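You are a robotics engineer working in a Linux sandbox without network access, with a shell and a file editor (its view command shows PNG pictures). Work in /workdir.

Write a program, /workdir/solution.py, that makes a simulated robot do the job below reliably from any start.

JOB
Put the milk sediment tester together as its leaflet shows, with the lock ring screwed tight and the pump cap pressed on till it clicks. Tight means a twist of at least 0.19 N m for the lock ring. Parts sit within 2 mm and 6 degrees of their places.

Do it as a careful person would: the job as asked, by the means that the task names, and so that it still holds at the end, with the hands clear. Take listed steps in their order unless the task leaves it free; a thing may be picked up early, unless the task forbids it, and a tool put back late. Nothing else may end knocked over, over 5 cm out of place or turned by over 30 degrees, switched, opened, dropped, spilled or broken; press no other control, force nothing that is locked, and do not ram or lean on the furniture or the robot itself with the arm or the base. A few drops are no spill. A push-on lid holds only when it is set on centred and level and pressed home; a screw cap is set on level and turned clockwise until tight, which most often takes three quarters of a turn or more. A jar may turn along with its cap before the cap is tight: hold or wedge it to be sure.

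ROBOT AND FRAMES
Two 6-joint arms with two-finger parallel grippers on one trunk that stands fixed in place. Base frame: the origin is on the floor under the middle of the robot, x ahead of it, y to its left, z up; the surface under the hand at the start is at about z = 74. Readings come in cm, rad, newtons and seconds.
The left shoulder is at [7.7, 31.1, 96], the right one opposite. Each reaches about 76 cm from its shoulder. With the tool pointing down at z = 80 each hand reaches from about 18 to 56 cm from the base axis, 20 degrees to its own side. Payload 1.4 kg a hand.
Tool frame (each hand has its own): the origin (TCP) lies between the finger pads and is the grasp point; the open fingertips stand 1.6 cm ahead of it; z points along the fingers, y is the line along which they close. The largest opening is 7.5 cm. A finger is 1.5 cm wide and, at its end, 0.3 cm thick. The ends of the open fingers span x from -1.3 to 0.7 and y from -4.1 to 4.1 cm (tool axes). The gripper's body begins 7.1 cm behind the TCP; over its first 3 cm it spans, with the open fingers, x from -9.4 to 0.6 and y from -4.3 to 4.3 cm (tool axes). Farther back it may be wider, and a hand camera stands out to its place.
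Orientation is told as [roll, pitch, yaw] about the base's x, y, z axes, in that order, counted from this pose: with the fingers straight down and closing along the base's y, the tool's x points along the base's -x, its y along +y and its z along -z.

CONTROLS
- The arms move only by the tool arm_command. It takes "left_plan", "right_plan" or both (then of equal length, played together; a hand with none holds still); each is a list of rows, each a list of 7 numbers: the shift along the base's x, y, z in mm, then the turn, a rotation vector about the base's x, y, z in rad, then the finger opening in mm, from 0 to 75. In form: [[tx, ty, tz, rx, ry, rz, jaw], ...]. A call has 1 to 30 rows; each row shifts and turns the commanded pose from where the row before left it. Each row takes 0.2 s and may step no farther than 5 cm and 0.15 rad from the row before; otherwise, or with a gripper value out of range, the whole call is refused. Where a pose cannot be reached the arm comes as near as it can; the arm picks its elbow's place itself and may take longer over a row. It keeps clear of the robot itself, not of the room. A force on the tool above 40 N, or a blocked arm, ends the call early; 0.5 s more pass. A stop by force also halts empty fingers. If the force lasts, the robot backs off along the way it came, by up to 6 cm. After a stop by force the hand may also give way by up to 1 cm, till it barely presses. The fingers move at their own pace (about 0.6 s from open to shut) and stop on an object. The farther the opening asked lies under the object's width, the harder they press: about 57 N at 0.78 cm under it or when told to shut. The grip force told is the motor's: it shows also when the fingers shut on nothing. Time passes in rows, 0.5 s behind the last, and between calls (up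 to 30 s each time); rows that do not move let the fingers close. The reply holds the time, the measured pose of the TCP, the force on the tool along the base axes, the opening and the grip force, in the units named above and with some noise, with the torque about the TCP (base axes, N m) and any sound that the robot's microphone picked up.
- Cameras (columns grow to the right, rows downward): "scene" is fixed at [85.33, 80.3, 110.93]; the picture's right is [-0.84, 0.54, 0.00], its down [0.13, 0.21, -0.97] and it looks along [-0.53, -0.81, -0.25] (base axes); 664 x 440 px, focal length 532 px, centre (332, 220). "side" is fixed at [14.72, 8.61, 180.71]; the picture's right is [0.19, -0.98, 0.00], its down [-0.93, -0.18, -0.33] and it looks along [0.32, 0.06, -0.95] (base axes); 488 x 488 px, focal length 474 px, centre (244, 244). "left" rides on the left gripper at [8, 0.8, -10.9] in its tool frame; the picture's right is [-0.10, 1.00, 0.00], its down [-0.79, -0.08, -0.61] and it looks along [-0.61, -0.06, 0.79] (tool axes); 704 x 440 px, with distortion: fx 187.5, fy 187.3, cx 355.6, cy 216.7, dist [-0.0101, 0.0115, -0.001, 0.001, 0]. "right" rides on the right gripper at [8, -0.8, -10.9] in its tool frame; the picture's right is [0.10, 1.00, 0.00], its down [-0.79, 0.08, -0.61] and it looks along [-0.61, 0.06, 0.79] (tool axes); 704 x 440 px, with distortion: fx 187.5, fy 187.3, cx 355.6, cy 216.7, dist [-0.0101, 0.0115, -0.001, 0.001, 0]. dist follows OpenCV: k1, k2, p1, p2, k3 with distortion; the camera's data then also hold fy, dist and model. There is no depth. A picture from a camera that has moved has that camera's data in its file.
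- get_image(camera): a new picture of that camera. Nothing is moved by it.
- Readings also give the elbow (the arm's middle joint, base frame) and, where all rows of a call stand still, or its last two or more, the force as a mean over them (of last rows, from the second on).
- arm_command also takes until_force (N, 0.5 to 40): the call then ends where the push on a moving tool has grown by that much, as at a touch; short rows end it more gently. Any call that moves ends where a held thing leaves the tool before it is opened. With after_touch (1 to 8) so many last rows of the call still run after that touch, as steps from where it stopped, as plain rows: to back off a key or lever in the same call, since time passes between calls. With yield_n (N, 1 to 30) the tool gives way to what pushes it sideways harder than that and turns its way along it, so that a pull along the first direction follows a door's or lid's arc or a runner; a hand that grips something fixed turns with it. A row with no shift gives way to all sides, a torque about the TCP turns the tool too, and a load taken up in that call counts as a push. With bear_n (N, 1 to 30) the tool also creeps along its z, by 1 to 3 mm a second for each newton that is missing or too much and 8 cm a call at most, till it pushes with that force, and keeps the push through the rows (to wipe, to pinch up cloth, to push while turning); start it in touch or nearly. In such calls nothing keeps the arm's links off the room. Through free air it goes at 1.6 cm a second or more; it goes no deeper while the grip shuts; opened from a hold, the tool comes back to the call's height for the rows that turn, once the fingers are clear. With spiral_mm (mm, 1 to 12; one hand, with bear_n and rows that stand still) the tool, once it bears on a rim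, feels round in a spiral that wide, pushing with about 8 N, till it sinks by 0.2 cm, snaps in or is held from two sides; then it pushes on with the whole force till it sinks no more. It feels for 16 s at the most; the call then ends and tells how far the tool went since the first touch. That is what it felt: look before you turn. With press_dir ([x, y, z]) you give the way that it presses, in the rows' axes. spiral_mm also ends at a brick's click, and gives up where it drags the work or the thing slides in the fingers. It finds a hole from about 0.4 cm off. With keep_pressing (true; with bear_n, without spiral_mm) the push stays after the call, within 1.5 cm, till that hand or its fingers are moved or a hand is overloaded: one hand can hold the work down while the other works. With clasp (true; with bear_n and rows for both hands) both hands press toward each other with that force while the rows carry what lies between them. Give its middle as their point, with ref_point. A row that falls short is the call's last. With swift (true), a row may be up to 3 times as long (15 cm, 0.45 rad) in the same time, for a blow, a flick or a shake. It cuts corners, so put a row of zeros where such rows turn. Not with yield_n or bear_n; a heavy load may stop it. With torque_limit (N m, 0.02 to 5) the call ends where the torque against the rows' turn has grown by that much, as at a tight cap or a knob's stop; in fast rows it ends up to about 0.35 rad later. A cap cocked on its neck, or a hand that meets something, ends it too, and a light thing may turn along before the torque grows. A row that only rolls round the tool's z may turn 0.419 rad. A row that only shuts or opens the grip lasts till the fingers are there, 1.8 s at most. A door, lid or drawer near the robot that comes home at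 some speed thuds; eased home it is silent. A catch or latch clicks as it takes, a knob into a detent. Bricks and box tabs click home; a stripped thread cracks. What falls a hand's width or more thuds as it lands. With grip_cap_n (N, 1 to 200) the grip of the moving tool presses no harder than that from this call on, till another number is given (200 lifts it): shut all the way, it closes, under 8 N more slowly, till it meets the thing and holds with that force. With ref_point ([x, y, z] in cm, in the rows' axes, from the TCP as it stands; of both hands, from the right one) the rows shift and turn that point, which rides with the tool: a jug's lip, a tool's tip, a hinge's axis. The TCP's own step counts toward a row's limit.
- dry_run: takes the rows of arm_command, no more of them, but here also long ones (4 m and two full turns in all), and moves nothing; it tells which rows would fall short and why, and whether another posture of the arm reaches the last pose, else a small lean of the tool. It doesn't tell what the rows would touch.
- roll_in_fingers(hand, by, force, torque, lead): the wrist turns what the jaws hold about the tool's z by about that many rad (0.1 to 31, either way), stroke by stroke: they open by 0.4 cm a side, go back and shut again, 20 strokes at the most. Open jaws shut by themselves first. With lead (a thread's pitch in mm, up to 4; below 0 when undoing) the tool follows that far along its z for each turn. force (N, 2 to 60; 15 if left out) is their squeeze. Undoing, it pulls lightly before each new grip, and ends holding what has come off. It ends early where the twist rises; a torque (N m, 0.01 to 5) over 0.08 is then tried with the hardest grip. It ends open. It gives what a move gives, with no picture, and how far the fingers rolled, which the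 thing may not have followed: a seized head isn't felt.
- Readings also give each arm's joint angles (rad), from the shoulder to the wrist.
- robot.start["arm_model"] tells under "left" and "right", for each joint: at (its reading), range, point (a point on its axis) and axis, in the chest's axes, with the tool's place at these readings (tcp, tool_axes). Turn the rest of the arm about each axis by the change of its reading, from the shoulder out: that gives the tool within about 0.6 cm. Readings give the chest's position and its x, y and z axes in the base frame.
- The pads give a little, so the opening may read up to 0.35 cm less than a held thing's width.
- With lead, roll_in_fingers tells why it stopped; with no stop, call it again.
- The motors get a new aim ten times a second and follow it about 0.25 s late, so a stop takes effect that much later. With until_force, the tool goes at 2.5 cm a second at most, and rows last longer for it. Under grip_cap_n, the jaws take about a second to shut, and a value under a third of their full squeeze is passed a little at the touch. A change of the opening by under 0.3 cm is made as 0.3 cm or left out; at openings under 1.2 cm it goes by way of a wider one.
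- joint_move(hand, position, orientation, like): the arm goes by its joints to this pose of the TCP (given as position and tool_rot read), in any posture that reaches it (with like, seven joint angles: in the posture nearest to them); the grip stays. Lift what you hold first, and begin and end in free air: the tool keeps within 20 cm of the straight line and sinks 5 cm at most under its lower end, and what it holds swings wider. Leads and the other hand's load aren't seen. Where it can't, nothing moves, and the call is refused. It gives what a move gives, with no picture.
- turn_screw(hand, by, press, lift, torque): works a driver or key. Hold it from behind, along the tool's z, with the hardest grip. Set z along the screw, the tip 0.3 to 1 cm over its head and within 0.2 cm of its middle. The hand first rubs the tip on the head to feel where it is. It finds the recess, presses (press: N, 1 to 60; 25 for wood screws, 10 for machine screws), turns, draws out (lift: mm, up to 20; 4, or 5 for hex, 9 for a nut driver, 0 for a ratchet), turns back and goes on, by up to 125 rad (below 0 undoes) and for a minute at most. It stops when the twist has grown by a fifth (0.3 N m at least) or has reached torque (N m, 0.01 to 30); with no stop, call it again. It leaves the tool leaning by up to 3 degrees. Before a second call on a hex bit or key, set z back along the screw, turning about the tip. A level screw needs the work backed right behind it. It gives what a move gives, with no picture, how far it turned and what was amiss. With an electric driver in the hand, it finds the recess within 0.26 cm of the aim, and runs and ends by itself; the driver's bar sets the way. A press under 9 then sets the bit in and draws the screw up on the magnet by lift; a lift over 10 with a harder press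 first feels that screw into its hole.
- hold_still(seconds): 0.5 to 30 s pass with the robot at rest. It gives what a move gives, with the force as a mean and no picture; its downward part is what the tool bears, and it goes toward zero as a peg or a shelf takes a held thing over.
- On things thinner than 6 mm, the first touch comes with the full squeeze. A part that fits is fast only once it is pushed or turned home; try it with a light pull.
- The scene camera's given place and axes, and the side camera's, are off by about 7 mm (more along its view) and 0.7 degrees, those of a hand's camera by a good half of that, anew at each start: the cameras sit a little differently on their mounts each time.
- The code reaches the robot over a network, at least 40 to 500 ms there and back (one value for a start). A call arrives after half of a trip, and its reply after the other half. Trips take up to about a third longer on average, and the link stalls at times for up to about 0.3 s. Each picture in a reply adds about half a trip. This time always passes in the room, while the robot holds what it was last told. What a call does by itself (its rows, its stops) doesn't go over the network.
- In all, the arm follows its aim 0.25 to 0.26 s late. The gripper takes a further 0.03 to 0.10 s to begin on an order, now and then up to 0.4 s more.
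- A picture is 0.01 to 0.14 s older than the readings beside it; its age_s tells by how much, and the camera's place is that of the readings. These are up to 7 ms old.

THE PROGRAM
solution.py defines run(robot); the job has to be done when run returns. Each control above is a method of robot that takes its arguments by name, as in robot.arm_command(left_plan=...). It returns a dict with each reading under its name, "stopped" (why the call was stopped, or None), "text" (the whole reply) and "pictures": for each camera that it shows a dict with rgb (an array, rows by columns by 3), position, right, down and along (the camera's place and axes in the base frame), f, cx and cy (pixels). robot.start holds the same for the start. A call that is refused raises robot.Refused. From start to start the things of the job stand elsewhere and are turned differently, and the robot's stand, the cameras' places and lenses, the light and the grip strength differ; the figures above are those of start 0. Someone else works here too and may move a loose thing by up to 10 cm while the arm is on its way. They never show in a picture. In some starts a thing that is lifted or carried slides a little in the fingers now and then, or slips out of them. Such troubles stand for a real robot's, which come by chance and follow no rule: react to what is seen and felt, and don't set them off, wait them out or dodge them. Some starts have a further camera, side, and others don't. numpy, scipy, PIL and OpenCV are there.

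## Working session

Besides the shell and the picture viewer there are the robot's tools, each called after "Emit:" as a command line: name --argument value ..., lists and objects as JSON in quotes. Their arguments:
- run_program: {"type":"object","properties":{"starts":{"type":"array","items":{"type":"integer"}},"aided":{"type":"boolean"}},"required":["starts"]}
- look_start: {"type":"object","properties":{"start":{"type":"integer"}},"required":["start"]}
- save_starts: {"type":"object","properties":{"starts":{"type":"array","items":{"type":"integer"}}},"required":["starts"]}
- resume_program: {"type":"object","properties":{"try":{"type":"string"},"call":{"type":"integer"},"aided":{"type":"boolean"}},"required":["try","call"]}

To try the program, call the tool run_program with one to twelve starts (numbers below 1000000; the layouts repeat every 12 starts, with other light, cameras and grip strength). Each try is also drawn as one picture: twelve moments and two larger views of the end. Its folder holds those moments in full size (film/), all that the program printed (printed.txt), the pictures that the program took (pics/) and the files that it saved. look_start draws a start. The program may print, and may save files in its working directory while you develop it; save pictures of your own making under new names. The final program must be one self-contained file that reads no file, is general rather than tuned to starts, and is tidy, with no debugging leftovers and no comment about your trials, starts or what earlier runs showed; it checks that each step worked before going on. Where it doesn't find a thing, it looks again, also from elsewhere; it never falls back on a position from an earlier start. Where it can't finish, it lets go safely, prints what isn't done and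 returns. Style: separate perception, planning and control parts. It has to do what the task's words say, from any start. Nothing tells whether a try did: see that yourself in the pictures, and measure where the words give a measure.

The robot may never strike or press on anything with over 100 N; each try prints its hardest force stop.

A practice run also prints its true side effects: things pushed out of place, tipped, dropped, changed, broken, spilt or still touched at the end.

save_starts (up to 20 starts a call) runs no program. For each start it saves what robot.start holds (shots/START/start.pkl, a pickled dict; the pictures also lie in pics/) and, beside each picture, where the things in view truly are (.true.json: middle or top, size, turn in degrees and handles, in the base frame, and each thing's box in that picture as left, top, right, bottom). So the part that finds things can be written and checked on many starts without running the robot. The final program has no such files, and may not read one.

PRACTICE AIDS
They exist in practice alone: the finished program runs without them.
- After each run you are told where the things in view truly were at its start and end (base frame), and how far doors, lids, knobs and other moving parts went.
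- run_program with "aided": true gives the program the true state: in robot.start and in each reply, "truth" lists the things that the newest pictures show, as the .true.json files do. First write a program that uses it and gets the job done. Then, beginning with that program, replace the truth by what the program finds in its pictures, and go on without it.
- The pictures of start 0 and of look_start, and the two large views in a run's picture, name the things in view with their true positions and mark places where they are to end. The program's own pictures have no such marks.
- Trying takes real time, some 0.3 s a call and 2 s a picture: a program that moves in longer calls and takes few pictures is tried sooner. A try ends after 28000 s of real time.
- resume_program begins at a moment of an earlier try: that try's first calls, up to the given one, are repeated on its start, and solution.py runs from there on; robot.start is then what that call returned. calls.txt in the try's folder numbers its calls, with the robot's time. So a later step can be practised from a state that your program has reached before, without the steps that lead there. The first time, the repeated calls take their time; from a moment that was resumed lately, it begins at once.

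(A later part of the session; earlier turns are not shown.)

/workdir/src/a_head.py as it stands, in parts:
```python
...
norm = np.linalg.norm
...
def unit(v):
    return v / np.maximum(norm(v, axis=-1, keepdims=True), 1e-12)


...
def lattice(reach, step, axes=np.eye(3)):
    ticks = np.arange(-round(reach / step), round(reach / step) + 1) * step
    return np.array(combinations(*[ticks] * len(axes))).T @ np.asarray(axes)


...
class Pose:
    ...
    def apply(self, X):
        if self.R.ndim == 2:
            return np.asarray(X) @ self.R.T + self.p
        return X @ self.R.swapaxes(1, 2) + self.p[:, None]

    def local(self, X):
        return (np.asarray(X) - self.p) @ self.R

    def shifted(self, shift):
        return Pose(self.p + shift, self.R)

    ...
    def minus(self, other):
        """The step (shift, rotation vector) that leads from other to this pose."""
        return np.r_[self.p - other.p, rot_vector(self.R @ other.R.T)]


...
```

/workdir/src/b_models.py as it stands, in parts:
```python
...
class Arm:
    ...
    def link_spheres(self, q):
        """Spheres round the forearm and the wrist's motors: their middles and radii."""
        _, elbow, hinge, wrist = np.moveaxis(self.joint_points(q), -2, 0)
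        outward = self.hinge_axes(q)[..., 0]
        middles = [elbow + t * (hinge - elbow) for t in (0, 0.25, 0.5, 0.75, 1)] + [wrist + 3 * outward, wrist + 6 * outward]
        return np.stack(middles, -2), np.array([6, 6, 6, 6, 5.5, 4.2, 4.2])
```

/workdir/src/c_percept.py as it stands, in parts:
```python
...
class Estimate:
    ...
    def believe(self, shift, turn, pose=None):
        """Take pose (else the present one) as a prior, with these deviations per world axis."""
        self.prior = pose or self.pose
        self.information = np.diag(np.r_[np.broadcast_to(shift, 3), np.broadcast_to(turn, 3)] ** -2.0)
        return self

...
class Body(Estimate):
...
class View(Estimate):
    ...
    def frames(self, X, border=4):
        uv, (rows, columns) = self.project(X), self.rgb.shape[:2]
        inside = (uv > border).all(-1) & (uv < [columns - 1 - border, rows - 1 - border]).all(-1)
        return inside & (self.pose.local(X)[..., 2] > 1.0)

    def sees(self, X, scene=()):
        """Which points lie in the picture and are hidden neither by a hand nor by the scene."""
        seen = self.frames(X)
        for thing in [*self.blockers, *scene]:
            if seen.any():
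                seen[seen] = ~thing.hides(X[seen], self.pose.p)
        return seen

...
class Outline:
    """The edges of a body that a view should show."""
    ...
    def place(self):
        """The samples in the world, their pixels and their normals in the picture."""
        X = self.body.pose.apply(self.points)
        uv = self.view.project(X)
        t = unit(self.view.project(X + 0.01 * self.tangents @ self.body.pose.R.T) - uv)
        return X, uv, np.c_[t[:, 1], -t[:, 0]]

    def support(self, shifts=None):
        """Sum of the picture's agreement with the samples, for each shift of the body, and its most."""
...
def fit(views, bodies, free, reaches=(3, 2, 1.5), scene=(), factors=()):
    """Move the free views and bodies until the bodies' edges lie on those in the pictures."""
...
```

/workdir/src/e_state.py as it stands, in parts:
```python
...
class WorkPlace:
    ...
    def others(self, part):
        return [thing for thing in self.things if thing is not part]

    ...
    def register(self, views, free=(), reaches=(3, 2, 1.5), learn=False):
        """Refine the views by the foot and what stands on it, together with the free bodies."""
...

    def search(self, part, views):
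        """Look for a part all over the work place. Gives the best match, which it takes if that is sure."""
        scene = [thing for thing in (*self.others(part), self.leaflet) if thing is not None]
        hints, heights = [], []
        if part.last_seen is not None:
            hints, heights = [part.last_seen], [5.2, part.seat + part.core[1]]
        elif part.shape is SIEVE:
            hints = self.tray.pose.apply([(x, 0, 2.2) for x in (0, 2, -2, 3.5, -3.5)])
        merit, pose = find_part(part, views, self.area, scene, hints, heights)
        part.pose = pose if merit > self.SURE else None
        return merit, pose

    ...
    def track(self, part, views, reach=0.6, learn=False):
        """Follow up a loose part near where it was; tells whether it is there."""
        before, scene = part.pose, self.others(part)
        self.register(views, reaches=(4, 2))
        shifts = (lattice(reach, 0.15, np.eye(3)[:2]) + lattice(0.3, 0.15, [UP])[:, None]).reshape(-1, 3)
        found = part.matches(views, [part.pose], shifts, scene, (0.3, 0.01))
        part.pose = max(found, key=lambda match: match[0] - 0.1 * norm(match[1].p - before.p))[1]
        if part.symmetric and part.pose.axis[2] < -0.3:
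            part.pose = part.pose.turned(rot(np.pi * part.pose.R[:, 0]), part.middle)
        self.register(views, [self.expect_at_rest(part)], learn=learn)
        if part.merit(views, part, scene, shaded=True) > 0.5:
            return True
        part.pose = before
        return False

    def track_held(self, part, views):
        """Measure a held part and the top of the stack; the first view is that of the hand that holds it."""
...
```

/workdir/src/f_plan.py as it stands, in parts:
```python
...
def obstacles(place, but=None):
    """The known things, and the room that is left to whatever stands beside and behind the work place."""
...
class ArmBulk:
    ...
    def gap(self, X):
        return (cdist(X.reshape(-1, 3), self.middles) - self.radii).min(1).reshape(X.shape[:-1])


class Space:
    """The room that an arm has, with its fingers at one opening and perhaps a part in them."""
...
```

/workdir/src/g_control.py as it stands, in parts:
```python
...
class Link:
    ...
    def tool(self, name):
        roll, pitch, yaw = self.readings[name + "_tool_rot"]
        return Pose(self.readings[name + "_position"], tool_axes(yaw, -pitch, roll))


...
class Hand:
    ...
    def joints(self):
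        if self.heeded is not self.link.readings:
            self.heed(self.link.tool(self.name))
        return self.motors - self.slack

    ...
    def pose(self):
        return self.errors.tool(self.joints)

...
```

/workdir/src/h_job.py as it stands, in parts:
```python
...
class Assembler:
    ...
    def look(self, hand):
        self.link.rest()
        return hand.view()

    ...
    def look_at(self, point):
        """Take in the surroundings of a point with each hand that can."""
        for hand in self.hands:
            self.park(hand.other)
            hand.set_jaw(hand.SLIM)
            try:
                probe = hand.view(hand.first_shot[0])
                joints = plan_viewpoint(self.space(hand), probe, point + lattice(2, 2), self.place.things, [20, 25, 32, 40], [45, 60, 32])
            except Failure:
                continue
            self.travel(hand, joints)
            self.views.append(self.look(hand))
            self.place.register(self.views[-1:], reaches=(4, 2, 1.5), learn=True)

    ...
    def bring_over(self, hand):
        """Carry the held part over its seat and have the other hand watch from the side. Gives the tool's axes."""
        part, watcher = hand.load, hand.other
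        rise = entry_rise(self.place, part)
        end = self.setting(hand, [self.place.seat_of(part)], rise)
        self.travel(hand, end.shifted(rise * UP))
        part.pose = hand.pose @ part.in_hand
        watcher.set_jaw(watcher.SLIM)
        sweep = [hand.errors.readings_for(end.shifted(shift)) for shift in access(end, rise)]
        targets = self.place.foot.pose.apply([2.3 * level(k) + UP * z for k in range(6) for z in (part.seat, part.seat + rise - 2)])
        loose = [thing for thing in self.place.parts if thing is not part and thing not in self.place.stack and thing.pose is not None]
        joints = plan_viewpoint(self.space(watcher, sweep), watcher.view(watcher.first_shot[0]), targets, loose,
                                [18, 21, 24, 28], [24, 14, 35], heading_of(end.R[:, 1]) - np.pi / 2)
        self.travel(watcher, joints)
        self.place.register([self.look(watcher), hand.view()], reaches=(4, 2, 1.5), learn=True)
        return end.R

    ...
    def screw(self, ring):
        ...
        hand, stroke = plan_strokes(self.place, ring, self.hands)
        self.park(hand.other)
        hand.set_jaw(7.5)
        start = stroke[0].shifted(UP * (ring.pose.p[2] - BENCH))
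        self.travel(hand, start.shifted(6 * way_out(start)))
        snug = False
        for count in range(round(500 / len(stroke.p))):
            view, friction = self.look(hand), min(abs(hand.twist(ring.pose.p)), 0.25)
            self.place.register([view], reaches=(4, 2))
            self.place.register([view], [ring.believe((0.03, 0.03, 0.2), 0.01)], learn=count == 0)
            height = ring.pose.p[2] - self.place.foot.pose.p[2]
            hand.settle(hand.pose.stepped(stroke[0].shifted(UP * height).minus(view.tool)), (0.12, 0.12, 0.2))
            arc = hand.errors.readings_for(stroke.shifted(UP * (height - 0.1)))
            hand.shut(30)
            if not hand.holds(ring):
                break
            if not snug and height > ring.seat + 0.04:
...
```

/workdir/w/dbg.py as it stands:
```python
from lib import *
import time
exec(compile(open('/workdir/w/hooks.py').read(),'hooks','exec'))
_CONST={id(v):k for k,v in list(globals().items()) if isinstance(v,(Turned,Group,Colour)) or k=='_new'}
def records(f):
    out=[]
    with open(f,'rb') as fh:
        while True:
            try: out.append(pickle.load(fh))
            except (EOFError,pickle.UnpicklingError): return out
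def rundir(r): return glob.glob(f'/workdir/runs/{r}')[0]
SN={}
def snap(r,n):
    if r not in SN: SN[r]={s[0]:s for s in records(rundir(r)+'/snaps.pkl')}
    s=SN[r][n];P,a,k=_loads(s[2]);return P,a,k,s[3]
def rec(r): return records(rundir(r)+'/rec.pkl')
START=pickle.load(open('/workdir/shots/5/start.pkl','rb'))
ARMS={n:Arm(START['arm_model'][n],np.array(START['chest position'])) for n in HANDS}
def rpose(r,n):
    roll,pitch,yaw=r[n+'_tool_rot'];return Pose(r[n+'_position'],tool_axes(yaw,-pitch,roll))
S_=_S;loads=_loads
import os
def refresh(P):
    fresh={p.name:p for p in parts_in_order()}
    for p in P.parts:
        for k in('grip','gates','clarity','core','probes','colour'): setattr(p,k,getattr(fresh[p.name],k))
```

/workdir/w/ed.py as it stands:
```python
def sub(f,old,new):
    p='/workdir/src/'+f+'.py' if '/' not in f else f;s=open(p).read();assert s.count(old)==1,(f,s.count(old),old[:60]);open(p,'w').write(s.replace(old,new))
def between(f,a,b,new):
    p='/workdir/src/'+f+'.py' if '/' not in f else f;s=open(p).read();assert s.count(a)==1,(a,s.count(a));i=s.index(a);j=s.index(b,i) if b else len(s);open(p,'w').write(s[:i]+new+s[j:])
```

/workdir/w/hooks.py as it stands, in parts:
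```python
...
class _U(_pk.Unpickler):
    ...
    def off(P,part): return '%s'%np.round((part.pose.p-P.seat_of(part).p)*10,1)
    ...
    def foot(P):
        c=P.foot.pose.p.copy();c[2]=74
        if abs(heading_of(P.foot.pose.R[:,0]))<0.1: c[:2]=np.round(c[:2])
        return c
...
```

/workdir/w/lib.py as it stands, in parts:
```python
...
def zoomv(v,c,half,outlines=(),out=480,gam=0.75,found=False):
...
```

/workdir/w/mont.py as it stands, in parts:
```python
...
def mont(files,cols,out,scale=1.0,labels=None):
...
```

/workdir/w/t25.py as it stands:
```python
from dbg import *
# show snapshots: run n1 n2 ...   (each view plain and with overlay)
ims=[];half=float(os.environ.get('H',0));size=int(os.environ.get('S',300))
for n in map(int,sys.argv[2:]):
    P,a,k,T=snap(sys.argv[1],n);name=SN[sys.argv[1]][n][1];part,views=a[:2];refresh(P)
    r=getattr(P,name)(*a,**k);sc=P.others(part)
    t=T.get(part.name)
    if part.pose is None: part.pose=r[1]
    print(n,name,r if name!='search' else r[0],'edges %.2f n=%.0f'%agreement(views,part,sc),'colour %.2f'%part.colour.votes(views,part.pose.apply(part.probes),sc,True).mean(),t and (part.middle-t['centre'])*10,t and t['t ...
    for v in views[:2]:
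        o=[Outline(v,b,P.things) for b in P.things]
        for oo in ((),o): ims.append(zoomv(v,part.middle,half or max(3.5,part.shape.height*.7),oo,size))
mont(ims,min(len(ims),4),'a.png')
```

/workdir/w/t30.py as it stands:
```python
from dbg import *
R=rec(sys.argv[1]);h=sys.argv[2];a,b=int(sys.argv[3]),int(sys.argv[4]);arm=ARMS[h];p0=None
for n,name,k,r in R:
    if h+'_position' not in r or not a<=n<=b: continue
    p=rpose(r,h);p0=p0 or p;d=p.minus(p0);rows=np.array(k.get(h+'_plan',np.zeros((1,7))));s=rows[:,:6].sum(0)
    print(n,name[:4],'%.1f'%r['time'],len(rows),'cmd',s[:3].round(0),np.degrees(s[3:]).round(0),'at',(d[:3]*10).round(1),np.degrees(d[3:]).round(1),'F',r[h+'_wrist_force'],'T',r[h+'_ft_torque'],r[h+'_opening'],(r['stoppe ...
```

```bash
cd /workdir/w; export OMP_NUM_THREADS=1 OPENBLAS_NUM_THREADS=1; cat t28.py; cat > t33.py <<'E'
from dbg import *
# single-view depth bias of held parts against the stereo solution
import collections
for run in sys.argv[1:]:
    snap(run,1);D=collections.defaultdict(list);seen=collections.Counter()
    for n,s in SN[run].items():
        if s[1]!='track_held': continue
        P,a,k,T=snap(run,n);part,views=a[:2]
        if len(views)<2 or seen[part.name]>=3: continue
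        seen[part.name]+=1;refresh(P)
        m=P.track_held(part,views);st=part.pose;err=part.middle-T[part.name]['centre'];out=[]
        for v in views:
            b=Body(part.shape,st);fit([v],[b],[b.believe(1,0.003)],(2,1.5,1.5),P.others(part))
            d=unit(part.middle-v.pose.p);out+=[(b.pose.p-st.p)@d*10,norm(part.middle-v.pose.p)]
        D[part.name].append([*out,*(err*10),m])
    for k,v in D.items(): print(run,k[:6],np.round(np.median(v,0),1))
E
python3 t33.py 031_start0 031_start3 031_start4 031_start5
```

```text
from dbg import *
# label statistics with the part fitted in stereo from its true place
run=sys.argv[1];outs=[];errs=[]
for n in map(int,sys.argv[2:]):
    P,a,k,T=snap(run,n);name=SN[run][n][1];part,views=a[:2];t=T[part.name]
    getattr(P,name)(*a,**k)
    P.register(views,[part.believe(.2,.03)],(3,2,1.5))
    errs.append((part.middle-t['centre'])*10)
    for v in views:
        o=Outline(v,part,P.things)
        if len(o.points)>3: o.search(2.5);outs.append(o)
print(t);print(np.array(errs).T, np.mean(errs,0))
labelstats(outs,NAMES)
031_start0 drain  [ 0.5 15.   1.6 19.7 -1.  -1.8 -0.1  0.8]
031_start0 sieve  [-0.  15.4  1.4 19.9 -1.3 -1.8 -0.7  0.9]
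031_start0 seal r [-0.4 15.1  1.5 20.4 -1.1 -1.6 -0.4  1. ]
031_start0 filter [ 1.5 15.3  2.3 20.  -0.6 -1.6 -0.3  0.5]
031_start0 tester [ 0.1 14.7  0.6 22.8 -0.1 -2.5 -0.4  1.1]
031_start0 lock r [-0.1 15.1 -0.2 19.  -0.1 -1.7 -0.8  0.9]
031_start0 pump c [ 1.3 16.4 -0.6 17.1  0.8 -3.3 -0.5  1.1]
031_start3 drain  [ 1.9 15.2 -0.1 20.9  0.1  1.5  0.3  1. ]
031_start3 sieve  [ 0.5 15.1 -0.2 20.4  0.7  0.8 -0.   0.9]
031_start3 seal r [-0.2 14.2  2.5 21.3  0.7  0.9 -0.6  1.1]
031_start3 filter [ 1.9 15.2  1.3 20.5  1.2  0.8 -0.3  0.6]
031_start3 tester [-0.1 15.4 -0.5 19.8  1.8  0.3 -0.5  1.1]
031_start3 lock r [-0.1 15.   0.9 20.   1.  -0.1 -0.8  0.9]
031_start3 pump c [ 0.7 17.1 -0.7 17.1  1.6  1.  -0.6  1. ]
031_start4 drain  [-0.5 14.9  2.  20.4  0.6  0.1 -0.5  0.8]
031_start4 sieve  [ 0.8 14.7 -0.5 20.5  0.4  0.8  0.   0.9]
031_start4 seal r [ 0.3 14.5  4.3 21.1  0.7  0.7 -0.1  1.1]
031_start4 filter [ 0.1 14.7  1.9 23.6  1.3  0.2 -0.4  0.5]
031_start4 tester [-0.  15.3  1.3 19.8  1.   0.6 -0.3  0.9]
031_start4 lock r [-0.2 14.3 -2.5 19.8  1.2  0.3 -1.   0.9]
031_start5 drain  [ 0.5 14.5  0.8 20.4 -0.2  0.9 -0.   1. ]
031_start5 sieve  [-0.1 14.6  0.  21.2 -0.6 -0.2  0.1  1. ]
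031_start5 seal r [-0.1 14.4  0.8 20.9 -0.2 -0.3 -0.4  1. ]
031_start5 filter [ 1.6 14.4  4.6 20.3 -0.7 -1.   0.6  0.6]
031_start5 tester [-0.  14.5 -0.7 20.   0.9 -0.9 -0.3  1. ]
031_start5 lock r [-0.6 14.  -1.8 19.7  0.7 -0.1 -0.8  0.9]
031_start5 pump c [-0.7 14.8 -1.2 17.   1.2 -0.1 -1.5  0.8]
```

```bash
cd /workdir/w; export OMP_NUM_THREADS=1 OPENBLAS_NUM_THREADS=1; H=13 S=760 python3 t25.py 031_start3 41; grep search ../runs/031_start3/log.txt
```

```text
41 track True edges 0.65 n=65 colour 0.66 [0.54 5.22 0.44] 0
[46 75s] #2 search filter pad 12 1.02 [49.16  9.18 76.15]  est-true [ 0.6  0.9 -0.5] tilt 1/0
[46 75s] #3 search seal ring 12 1.09 [55.04 19.8  73.99]  est-true [ 0.4  1.  -0.1] tilt 0/0
[46 75s] #4 search lock ring 12 1.13 [ 42.83 -33.18  74.01]  est-true [-0.6  2.2  0.6] tilt 0/0
[46 75s] #5 search pump cap 12 1.08 [ 59.5  -27.18  76.32]  est-true [-0.   1.8 -0.3] tilt 89/89
[46 75s] #6 search drain insert 12 1.04 [ 52.8  -18.74  73.99]  est-true [0.1 1.5 0.4] tilt 0/0
[46 75s] #7 search tester barrel 12 1.15 [ 42.95 -13.31  74.04]  est-true [-0.5  0.9  0.4] tilt 0/0
[46 75s] #8 search sieve disc 12 1.04 [54.49  8.72 76.2 ]  est-true [0.7 1.2 0. ] tilt 3/0
```

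View /workdir/w/a.png

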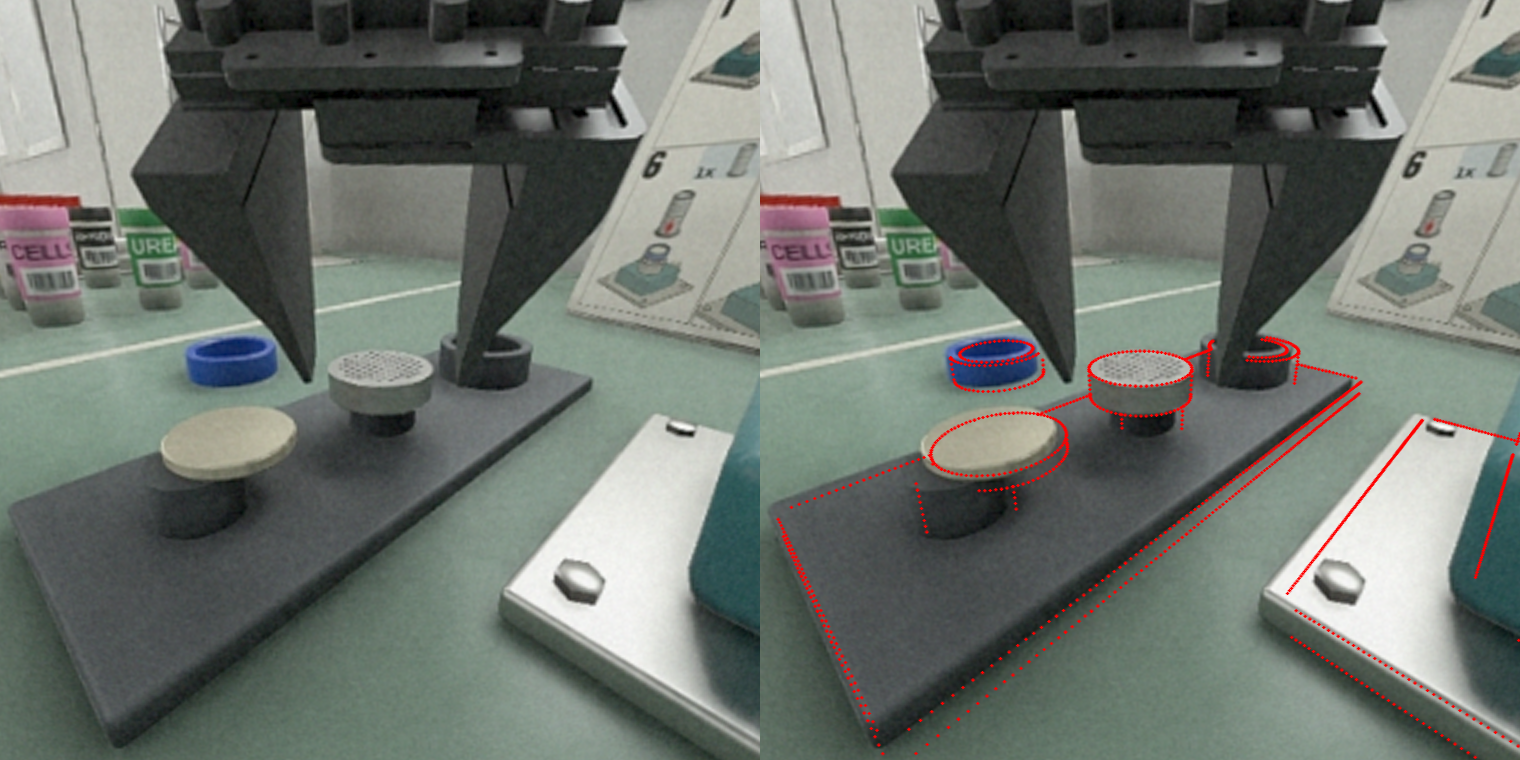

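```bash
cd /workdir/w; export OMP_NUM_THREADS=1 OPENBLAS_NUM_THREADS=1; cat > t34.py <<'E'
from dbg import *
# registration quality on track snapshots: plain against coarse search first
def fixedscore(P,v):
    r=[Outline(v,b,P.things,3.0).support() for b in (P.foot,P.tray,*P.stack)]
    return sum(x[0] for x in r)[0]/(sum(x[1] for x in r)+5),sum(x[1] for x in r)
tot=[]
for run in sys.argv[1:]:
    snap(run,1);seen=set()
    for n,s in SN[run].items():
        if s[1] not in('track','track_held'): continue
        P,a,k,T=snap(run,n);part,views=a[:2]
        key=(s[1],part.name,len(views))
        if key in seen: continue
        seen.add(key)
        if s[1]=='track_held': part.pose=views[0].tool@part.in_hand
        for v in views:
            p0=v.pose;s0,c=fixedscore(P,v);fit([v],[P.foot,P.tray,*P.stack],[v],(4,2),P.things,[v]);s1=fixedscore(P,v)[0];d1=v.pose.minus(p0);v.pose=p0
            sh=lattice(0.75,0.15);r=[Outline(v,b,P.things,3.0).support(sh) for b in (P.foot,P.tray,*P.stack)]
            sc=sum(x[0] for x in r)/(sum(x[1] for x in r)+5)-0.1*(sh**2).sum(1);v.pose=p0.shifted(-sh[sc.argmax()])
            fit([v],[P.foot,P.tray,*P.stack],[v],(3,2),P.things,[v]);s2=fixedscore(P,v)[0];d2=v.pose.minus(p0);v.pose=p0
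            tot.append((s0,s1,s2))
            if abs(s2-s1)>0.02 or s2<0.4: print(run,n,s[1],part.name[:6],'n=%.0f'%c,'%.2f %.2f %.2f'%(s0,s1,s2),(d1[:3]*10).round(1),(d2[:3]*10).round(1),np.degrees(d2[3:]).round(1))
print(len(tot),np.mean(tot,0))
E
time python3 t34.py 031_start0 031_start3 031_start4 031_start5
```

```text
031_start0 13 track_held drain  n=342 0.46 0.53 0.63 [-0.2  0.   1.1] [-0.6  1.8  1.5] [-0.1  0.1  0. ]
031_start0 90 track lock r n=0 0.00 0.00 0.00 [0. 0. 0.] [0. 0. 0.] [ 0. -0.  0.]
031_start0 94 track_held lock r n=0 0.00 0.00 0.00 [ 0.3 -0.6  1.4] [ 0.3 -0.6  1.4] [-0.2 -0.1  0. ]
031_start0 95 track_held lock r n=314 0.31 0.31 0.31 [ 0.  -0.1 -0. ] [ 0.  -0.1 -0. ] [-0. -0. -0.]
031_start0 112 track_held pump c n=660 0.39 0.38 0.37 [-0.8 -0.3 -0.3] [-2.1 -0.4 -0.2] [-0.1  0.1  0.3]
031_start3 38 track sieve  n=605 0.44 0.44 0.71 [-0.2  0.1  0.1] [-0.1 -2.4 -0.3] [-0.1 -0.  -0.1]
031_start3 43 track_held sieve  n=557 0.38 0.42 0.71 [ 0.1 -0.4 -0.3] [ 0.5 -3.7 -0.2] [-0.2  0.1 -0. ]
031_start3 116 track filter n=609 0.47 0.60 0.72 [ 0.3 -0.6 -0.6] [ 0.  -1.7 -1.2] [-0.1  0.2 -0. ]
031_start3 155 track lock r n=413 0.28 0.38 0.39 [0.4 0.4 0.4] [0.7 0.5 0.4] [ 0.1 -0.2  0.1]
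031_start3 178 track_held pump c n=640 0.27 0.27 0.27 [-0.1  0.1 -0. ] [-0.3  0.3 -0. ] [0.1 0.1 0. ]
031_start3 178 track_held pump c n=358 0.34 0.34 0.34 [-0. -0. -0.] [-0.  -0.  -0.1] [ 0. -0. -0.]
031_start4 40 track sieve  n=556 0.53 0.58 0.76 [-0.2  0.  -0.4] [-0.5 -2.8  0.8] [ 0.1  0.1 -0.1]
031_start4 43 track_held sieve  n=512 0.42 0.46 0.74 [-0.1 -0.2 -0. ] [-1.5 -2.6  1.2] [ 0.   0.3 -0.3]
031_start4 53 track seal r n=336 0.45 0.58 0.63 [ 0.2 -1.2 -0. ] [-0.6 -2.   1. ] [-0.2 -0.  -0.3]
031_start4 83 track filter n=556 0.59 0.67 0.71 [ 0.1 -0.5 -0. ] [ 1.2 -1.1 -0.2] [-0.  -0.1 -0.1]
031_start4 101 track lock r n=492 0.19 0.35 0.43 [ 0.1 -0.   0.7] [-0.2  0.5  0.9] [ 0.2 -0.2  0.3]
031_start4 105 track_held lock r n=462 0.44 0.40 0.40 [-0.1 -0.1 -0.2] [-0.2 -0.1 -0.3] [-0.   0.1 -0. ]
031_start4 106 track_held lock r n=414 0.39 0.39 0.39 [-0.1 -0.   0. ] [-0.1 -0.   0. ] [ 0. -0. -0.]
031_start5 9 track drain  n=502 0.47 0.66 0.75 [ 0.4 -0.3  0.5] [0.9 0.4 1. ] [-0.1 -0.4 -0.1]
031_start5 34 track sieve  n=529 0.48 0.60 0.74 [ 0.1 -0.3 -0.1] [-0.1 -1.8 -0.2] [-0.3  0.  -0.2]
031_start5 83 track filter n=308 0.50 0.56 0.63 [ 0.3 -0.1 -0.3] [ 0.2  1.9 -0.4] [ 0.2 -0.1  0.1]
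031_start5 121 track tester n=206 0.37 0.62 0.65 [0.4 0.1 0.9] [0.9 1.3 0.5] [ 0.3 -0.1 -0.1]
031_start5 180 track lock r n=436 0.23 0.30 0.44 [-0.3  0.  -0.3] [-0.2 -0.4 -1.5] [-0.2  0.3  0.1]
031_start5 199 track pump c n=144 0.42 0.45 0.71 [ 0.2 -0.2  0.5] [1.3 0.1 1.7] [ 0.2 -0.4 -0.2]
031_start5 203 track_held pump c n=373 0.31 0.39 0.39 [-0.8 -0.7 -0. ] [-0.8 -0.8 -0.1] [ 0.   0.1 -0.2]
109 [0.55 0.58 0.6 ]
real	0m42.627s
user	0m41.285s
sys	0m1.374s
```

```bash
cd /workdir/w; export OMP_NUM_THREADS=1 OPENBLAS_NUM_THREADS=1; python3 t30.py 031_start5 right 998 1038 | cut -c1-150
```

```text
999 arm_ 1202.1 3 cmd [-1.  1. -4.] [0. 0. 0.] at [0. 0. 0.] [0. 0. 0.] F [1.1, -0.1, 0.0] T [-0.03, 0.01, 0.02] 3.75 
1000 arm_ 1203.4 3 cmd [-1.  1. -6.] [0. 0. 0.] at [-1.4  1.1 -4.4] [ 0. -0.  0.] F [1.3, -0.5, 0.4] T [0.01, -0.01, 0.01] 3.75 
1001 arm_ 1204.7 3 cmd [ 0. -0. -3.] [0. 0. 0.] at [-0.5  0.7 -7.3] [ 0. -0.  0.] F [0.3, -0.4, 1.4] T [-0.01, 0.05, 0.0] 3.75 
1002 arm_ 1206.0 3 cmd [-0. -0. -1.] [0. 0. 0.] at [-0.7  0.7 -7.8] [ 0. -0.  0.] F [0.2, 0.1, -0.2] T [-0.02, 0.01, 0.01] 3.75 
1005 arm_ 1208.6 3 cmd [-1. -1. -2.] [0. 0. 0.] at [ -1.1   0.7 -10.4] [ 0.  -0.2 -0.1] F [0.0, -0.1, 0.2] T [0.01, 0.04, 0.06] 3.75 
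1006 arm_ 1209.9 3 cmd [ 0. -0. -2.] [0. 0. 0.] at [ -1.    0.3 -12.9] [ 0.  -0.2 -0.2] F [0.3, -0.3, -0.1] T [-0.04, 0.03, -0.01] 3.75 
1007 arm_ 1211.2 3 cmd [ 0. -0. -1.] [0. 0. 0.] at [ -0.6  -0.2 -13.4] [ 0.  -0.2 -0.2] F [0.5, -0.1, -0.2] T [-0.02, 0.03, 0.01] 3.75 
1008 arm_ 1212.4 3 cmd [-0. -0. -2.] [0. 0. 0.] at [ -1.3  -0.1 -15.3] [ 0.  -0.  -0.1] F [0.3, 0.6, 1.1] T [-0.08, 0.02, 0.04] 3.75 
1009 arm_ 1213.7 3 cmd [ 0. -0. -1.] [0. 0. 0.] at [ -0.2  -0.2 -15.7] [ 0.1 -0.3 -0.2] F [1.4, 0.2, 0.2] T [-0.04, 0.09, 0.0] 3.75 
1010 arm_ 1215.0 3 cmd [-0. -0. -1.] [0. 0. 0.] at [  0.3  -0.1 -15.8] [ 0.2 -0.4 -0.2] F [-0.1, 0.4, 1.9] T [-0.05, 0.1, -0.01] 3.75 
1013 arm_ 1217.5 3 cmd [0. 0. 8.] [0. 0. 0.] at [ -0.6  -0.6 -15.3] [ 0.1 -0.1 -0.1] F [-0.6, -0.4, -0.8] T [0.02, -0.08, 0.0] 3.75 
1016 arm_ 1220.3 4 cmd [-0. -0. 13.] [-0.  0. -0.] at [-2.8 -1.6 -4.9] [-0.4  1.  -0.2] F [-0.4, -1.1, -1.3] T [-0.01, 0.0, -0.03] 3.75 
1017 arm_ 1221.6 3 cmd [2. 1. 3.] [0. 0. 0.] at [ 0.3 -0.4  0.5] [-0.2  0.5 -0.1] F [-1.8, -0.4, -0.8] T [0.01, -0.05, -0.01] 3.75 
1020 arm_ 1224.2 3 cmd [-1.  0. -4.] [0. 0. 0.] at [ 0.8 -0.2  0. ] [-0.2  0.3 -0.2] F [0.0, 0.5, 0.8] T [0.0, 0.02, 0.0] 3.75 
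1021 arm_ 1225.5 3 cmd [-1.  0. -5.] [0. 0. 0.] at [-0.8 -0.6 -5. ] [-0.2  0.4 -0.1] F [0.2, -0.1, 0.1] T [0.03, 0.04, 0.02] 3.75 
1022 arm_ 1226.7 3 cmd [ 0.  0. -3.] [0. 0. 0.] at [ 0.1  0.1 -6.9] [-0.1  0.2 -0.1] F [-0.7, 0.6, 0.8] T [-0.02, 0.04, -0.02] 3.75 
1023 arm_ 1228.0 3 cmd [-0.  0. -1.] [0. 0. 0.] at [-0.8 -0.6 -9. ] [-0.2  0.4 -0.2] F [-1.5, -0.7, -0.3] T [0.02, 0.0, 0.01] 3.75 
1026 arm_ 1230.6 3 cmd [-0.  0. -2.] [0. 0. 0.] at [ -1.1   0.1 -10.4] [-0.2  0.3 -0.1] F [-0.1, 0.1, -0.3] T [-0.01, 0.04, -0.01] 3.75 
1027 arm_ 1231.8 3 cmd [ 0.  0. -2.] [0. 0. 0.] at [ -1.2   0.1 -13.5] [-0.2  0.6 -0.1] F [-0.3, -0.6, 0.6] T [-0.02, 0.05, 0.04] 3.75 
1028 arm_ 1233.1 3 cmd [ 1.  0. -2.] [0. 0. 0.] at [ -0.9   0.7 -14.5] [-0.3  0.4 -0.1] F [-1.4, -1.0, -0.1] T [-0.01, 0.01, 0.02] 3.75 
1029 arm_ 1234.4 3 cmd [ 0.  0. -2.] [0. 0. 0.] at [  0.9   1.2 -15.5] [-0.1  0.2 -0.1] F [0.0, -0.3, 0.4] T [-0.03, 0.07, 0.02] 3.75 
1030 arm_ 1235.7 3 cmd [-1. -0. -1.] [0. 0. 0.] at [  1.6   1.6 -15.6] [-0.  -0.1 -0.1] F [1.2, -0.5, 0.7] T [-0.01, 0.06, 0.05] 3.75 
1031 arm_ 1237.0 3 cmd [-2. -0. -1.] [0. 0. 0.] at [  1.3   1.4 -15.7] [ 0.1 -0.3 -0. ] F [2.7, 0.7, 1.2] T [-0.06, 0.11, 0.01] 3.75 
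1032 arm_ 1238.3 3 cmd [-2. -0. -2.] [0. 0. 0.] at [  1.1   1.3 -15.8] [ 0.3 -0.8 -0. ] F [1.8, 0.6, 1.1] T [-0.01, 0.14, 0.01] 3.75 
1033 arm_ 1239.5 3 cmd [0. 0. 4.] [0. 0. 0.] at [  1.    1.3 -15.6] [ 0.3 -0.8 -0. ] F [1.2, 0.4, -0.4] T [-0.03, -0.04, 0.04] 3.75 
1036 arm_ 1242.1 3 cmd [0. 0. 8.] [0. 0. 0.] at [ -3.4   0.1 -14.7] [-0.1  0.3 -0. ] F [-0.9, -0.3, -1.9] T [0.06, -0.04, -0.03] 3.75 
```

```bash
cd /workdir/w; export OMP_NUM_THREADS=1 OPENBLAS_NUM_THREADS=1; python3 - <<'E'
from ed import *
sub('e_state','''    def search(self, part, views):''','''    def locate(self, views, learn=False):
        """Register fresh views, which the arms' readings may have placed some millimetres off."""
        shifts = lattice(0.75, 0.15)
        for view in views:
            scores, counts = zip(*(Outline(view, body, self.things, 3.0).support(shifts) for body in (self.foot, self.tray, *self.stack)))
            view.pose = view.pose.shifted(-shifts[np.argmax(sum(scores) / (sum(counts) + 50) - 0.15 * (shifts ** 2).sum(1))])
        self.register(views, learn=learn)

    def search(self, part, views):''')
s=open('/workdir/src/e_state.py').read().replace('self.register(views, reaches=(4, 2))','self.locate(views)');open('/workdir/src/e_state.py','w').write(s)
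sub('h_job','self.place.register(self.views[-1:], reaches=(4, 2, 1.5), learn=True)','self.place.locate(self.views[-1:], learn=True)')
sub('h_job','self.place.register([self.look(watcher), hand.view()], reaches=(4, 2, 1.5), learn=True)','self.place.locate([self.look(watcher), hand.view()], learn=True)')
sub('h_job','self.place.register([view], reaches=(4, 2))','self.place.locate([view])')
E
cat > t35.py <<'E'
from dbg import *
P,a,k,T=snap('031_start4',121);v=a[1][0];part=a[0]
import types
hand=types.SimpleNamespace(arm=v.errors.arm,errors=v.errors)
obs=obstacles(P,part);sp=Space(hand,obs,6.3)
q=v.joints[None];links,radii=sp.arm.link_spheres(q+sp.errors.values[:6])
X=np.concatenate([sp.errors.tool(q).apply(sp.spheres[:,:3]),links],1)[0];R=np.r_[sp.spheres[:,3],radii]
for b in obs:
    g=b.gap(X)-R;i=g.argmin()
    if g[i]<2: print(getattr(b,'name',type(b.shape).__name__),b.pose.p,g[i].round(2),i,sp.spheres[i] if i<len(sp.spheres) else 'link',X[i])
print(v.tool.p,v.tool.R)
E
python3 t35.py; ls ../runs/031_start4/film
```

```text
Block [57.32 -9.93 75.76] 0.31 35 [ 0.39 -3.36  0.39  0.3 ] [59.03 -9.26 78.02]
Group [52.02 -9.94 73.96] 1.57 4 [ 0.3   3.45 -0.7   0.46] [59.72 -2.79 75.73]
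Group [50.02  4.05 74.04] 1.83 8 [-0.6   4.35 -5.6   1.71] [58.07  0.43 79.28]
drain insert [ 52.08 -10.03  79.76] 1.58 41 [-0.6  -4.35 -5.6   1.71] [56.55 -7.17 83.25]
sieve disc [52.05 -9.91 81.66] 1.88 41 [-0.6  -4.35 -5.6   1.71] [56.55 -7.17 83.25]
seal ring [52.01 -9.88 82.06] 1.33 41 [-0.6  -4.35 -5.6   1.71] [56.55 -7.17 83.25]
tester barrel [51.99 -9.83 83.07] 1.33 41 [-0.6  -4.35 -5.6   1.71] [56.55 -7.17 83.25]
lock ring [51.96 -9.92 79.99] 0.66 41 [-0.6  -4.35 -5.6   1.71] [56.55 -7.17 83.25]
[59.74 -6.09 76.97] [[-0.83  0.17  0.52]
 [-0.12  0.87 -0.47]
 [-0.54 -0.46 -0.71]]
00_0s.png
01_38s.png
02_105s.png
03_151s.png
04_213s.png
05_294s.png
06_454s.png
07_623s.png
08_771s.png
09_903s.png
10_1114s.png
11_1254s.png
```

```bash
cd /workdir/w; export OMP_NUM_THREADS=1 OPENBLAS_NUM_THREADS=1; cat > t36.py <<'E'
from dbg import *
ims=[]
for run,ns in (('031_start4',None),('031_start3',None),('031_start0',None)):
    snap(run,1);c=[]
    for n,s in SN[run].items():
        if s[1] not in('search','track','track_held') or n%3: continue
        P,a,k,T=snap(run,n)
        for v in a[1]:
            pt=P.foot.pose.apply((5.5,0,2.7));e=P.foot.pose.local(v.pose.p)
            if v.sees(pt[None],[P.foot])[0] and v.frames(pt[None],30)[0]: c.append((norm(v.pose.p-pt)-e[0],v,P))
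    c.sort(key=first)
    for _,v,P in c[:2]:
        b=obstacles(P)[1];b.shape.creases=1
        ims.append(zoomv(v,P.foot.pose.apply((5.5,0,2.7)),4.5,[Outline(v,b),Outline(v,P.foot)],450))
mont(ims,3,'a.png')
E
python3 t36.py
```

```text
(no output)
```

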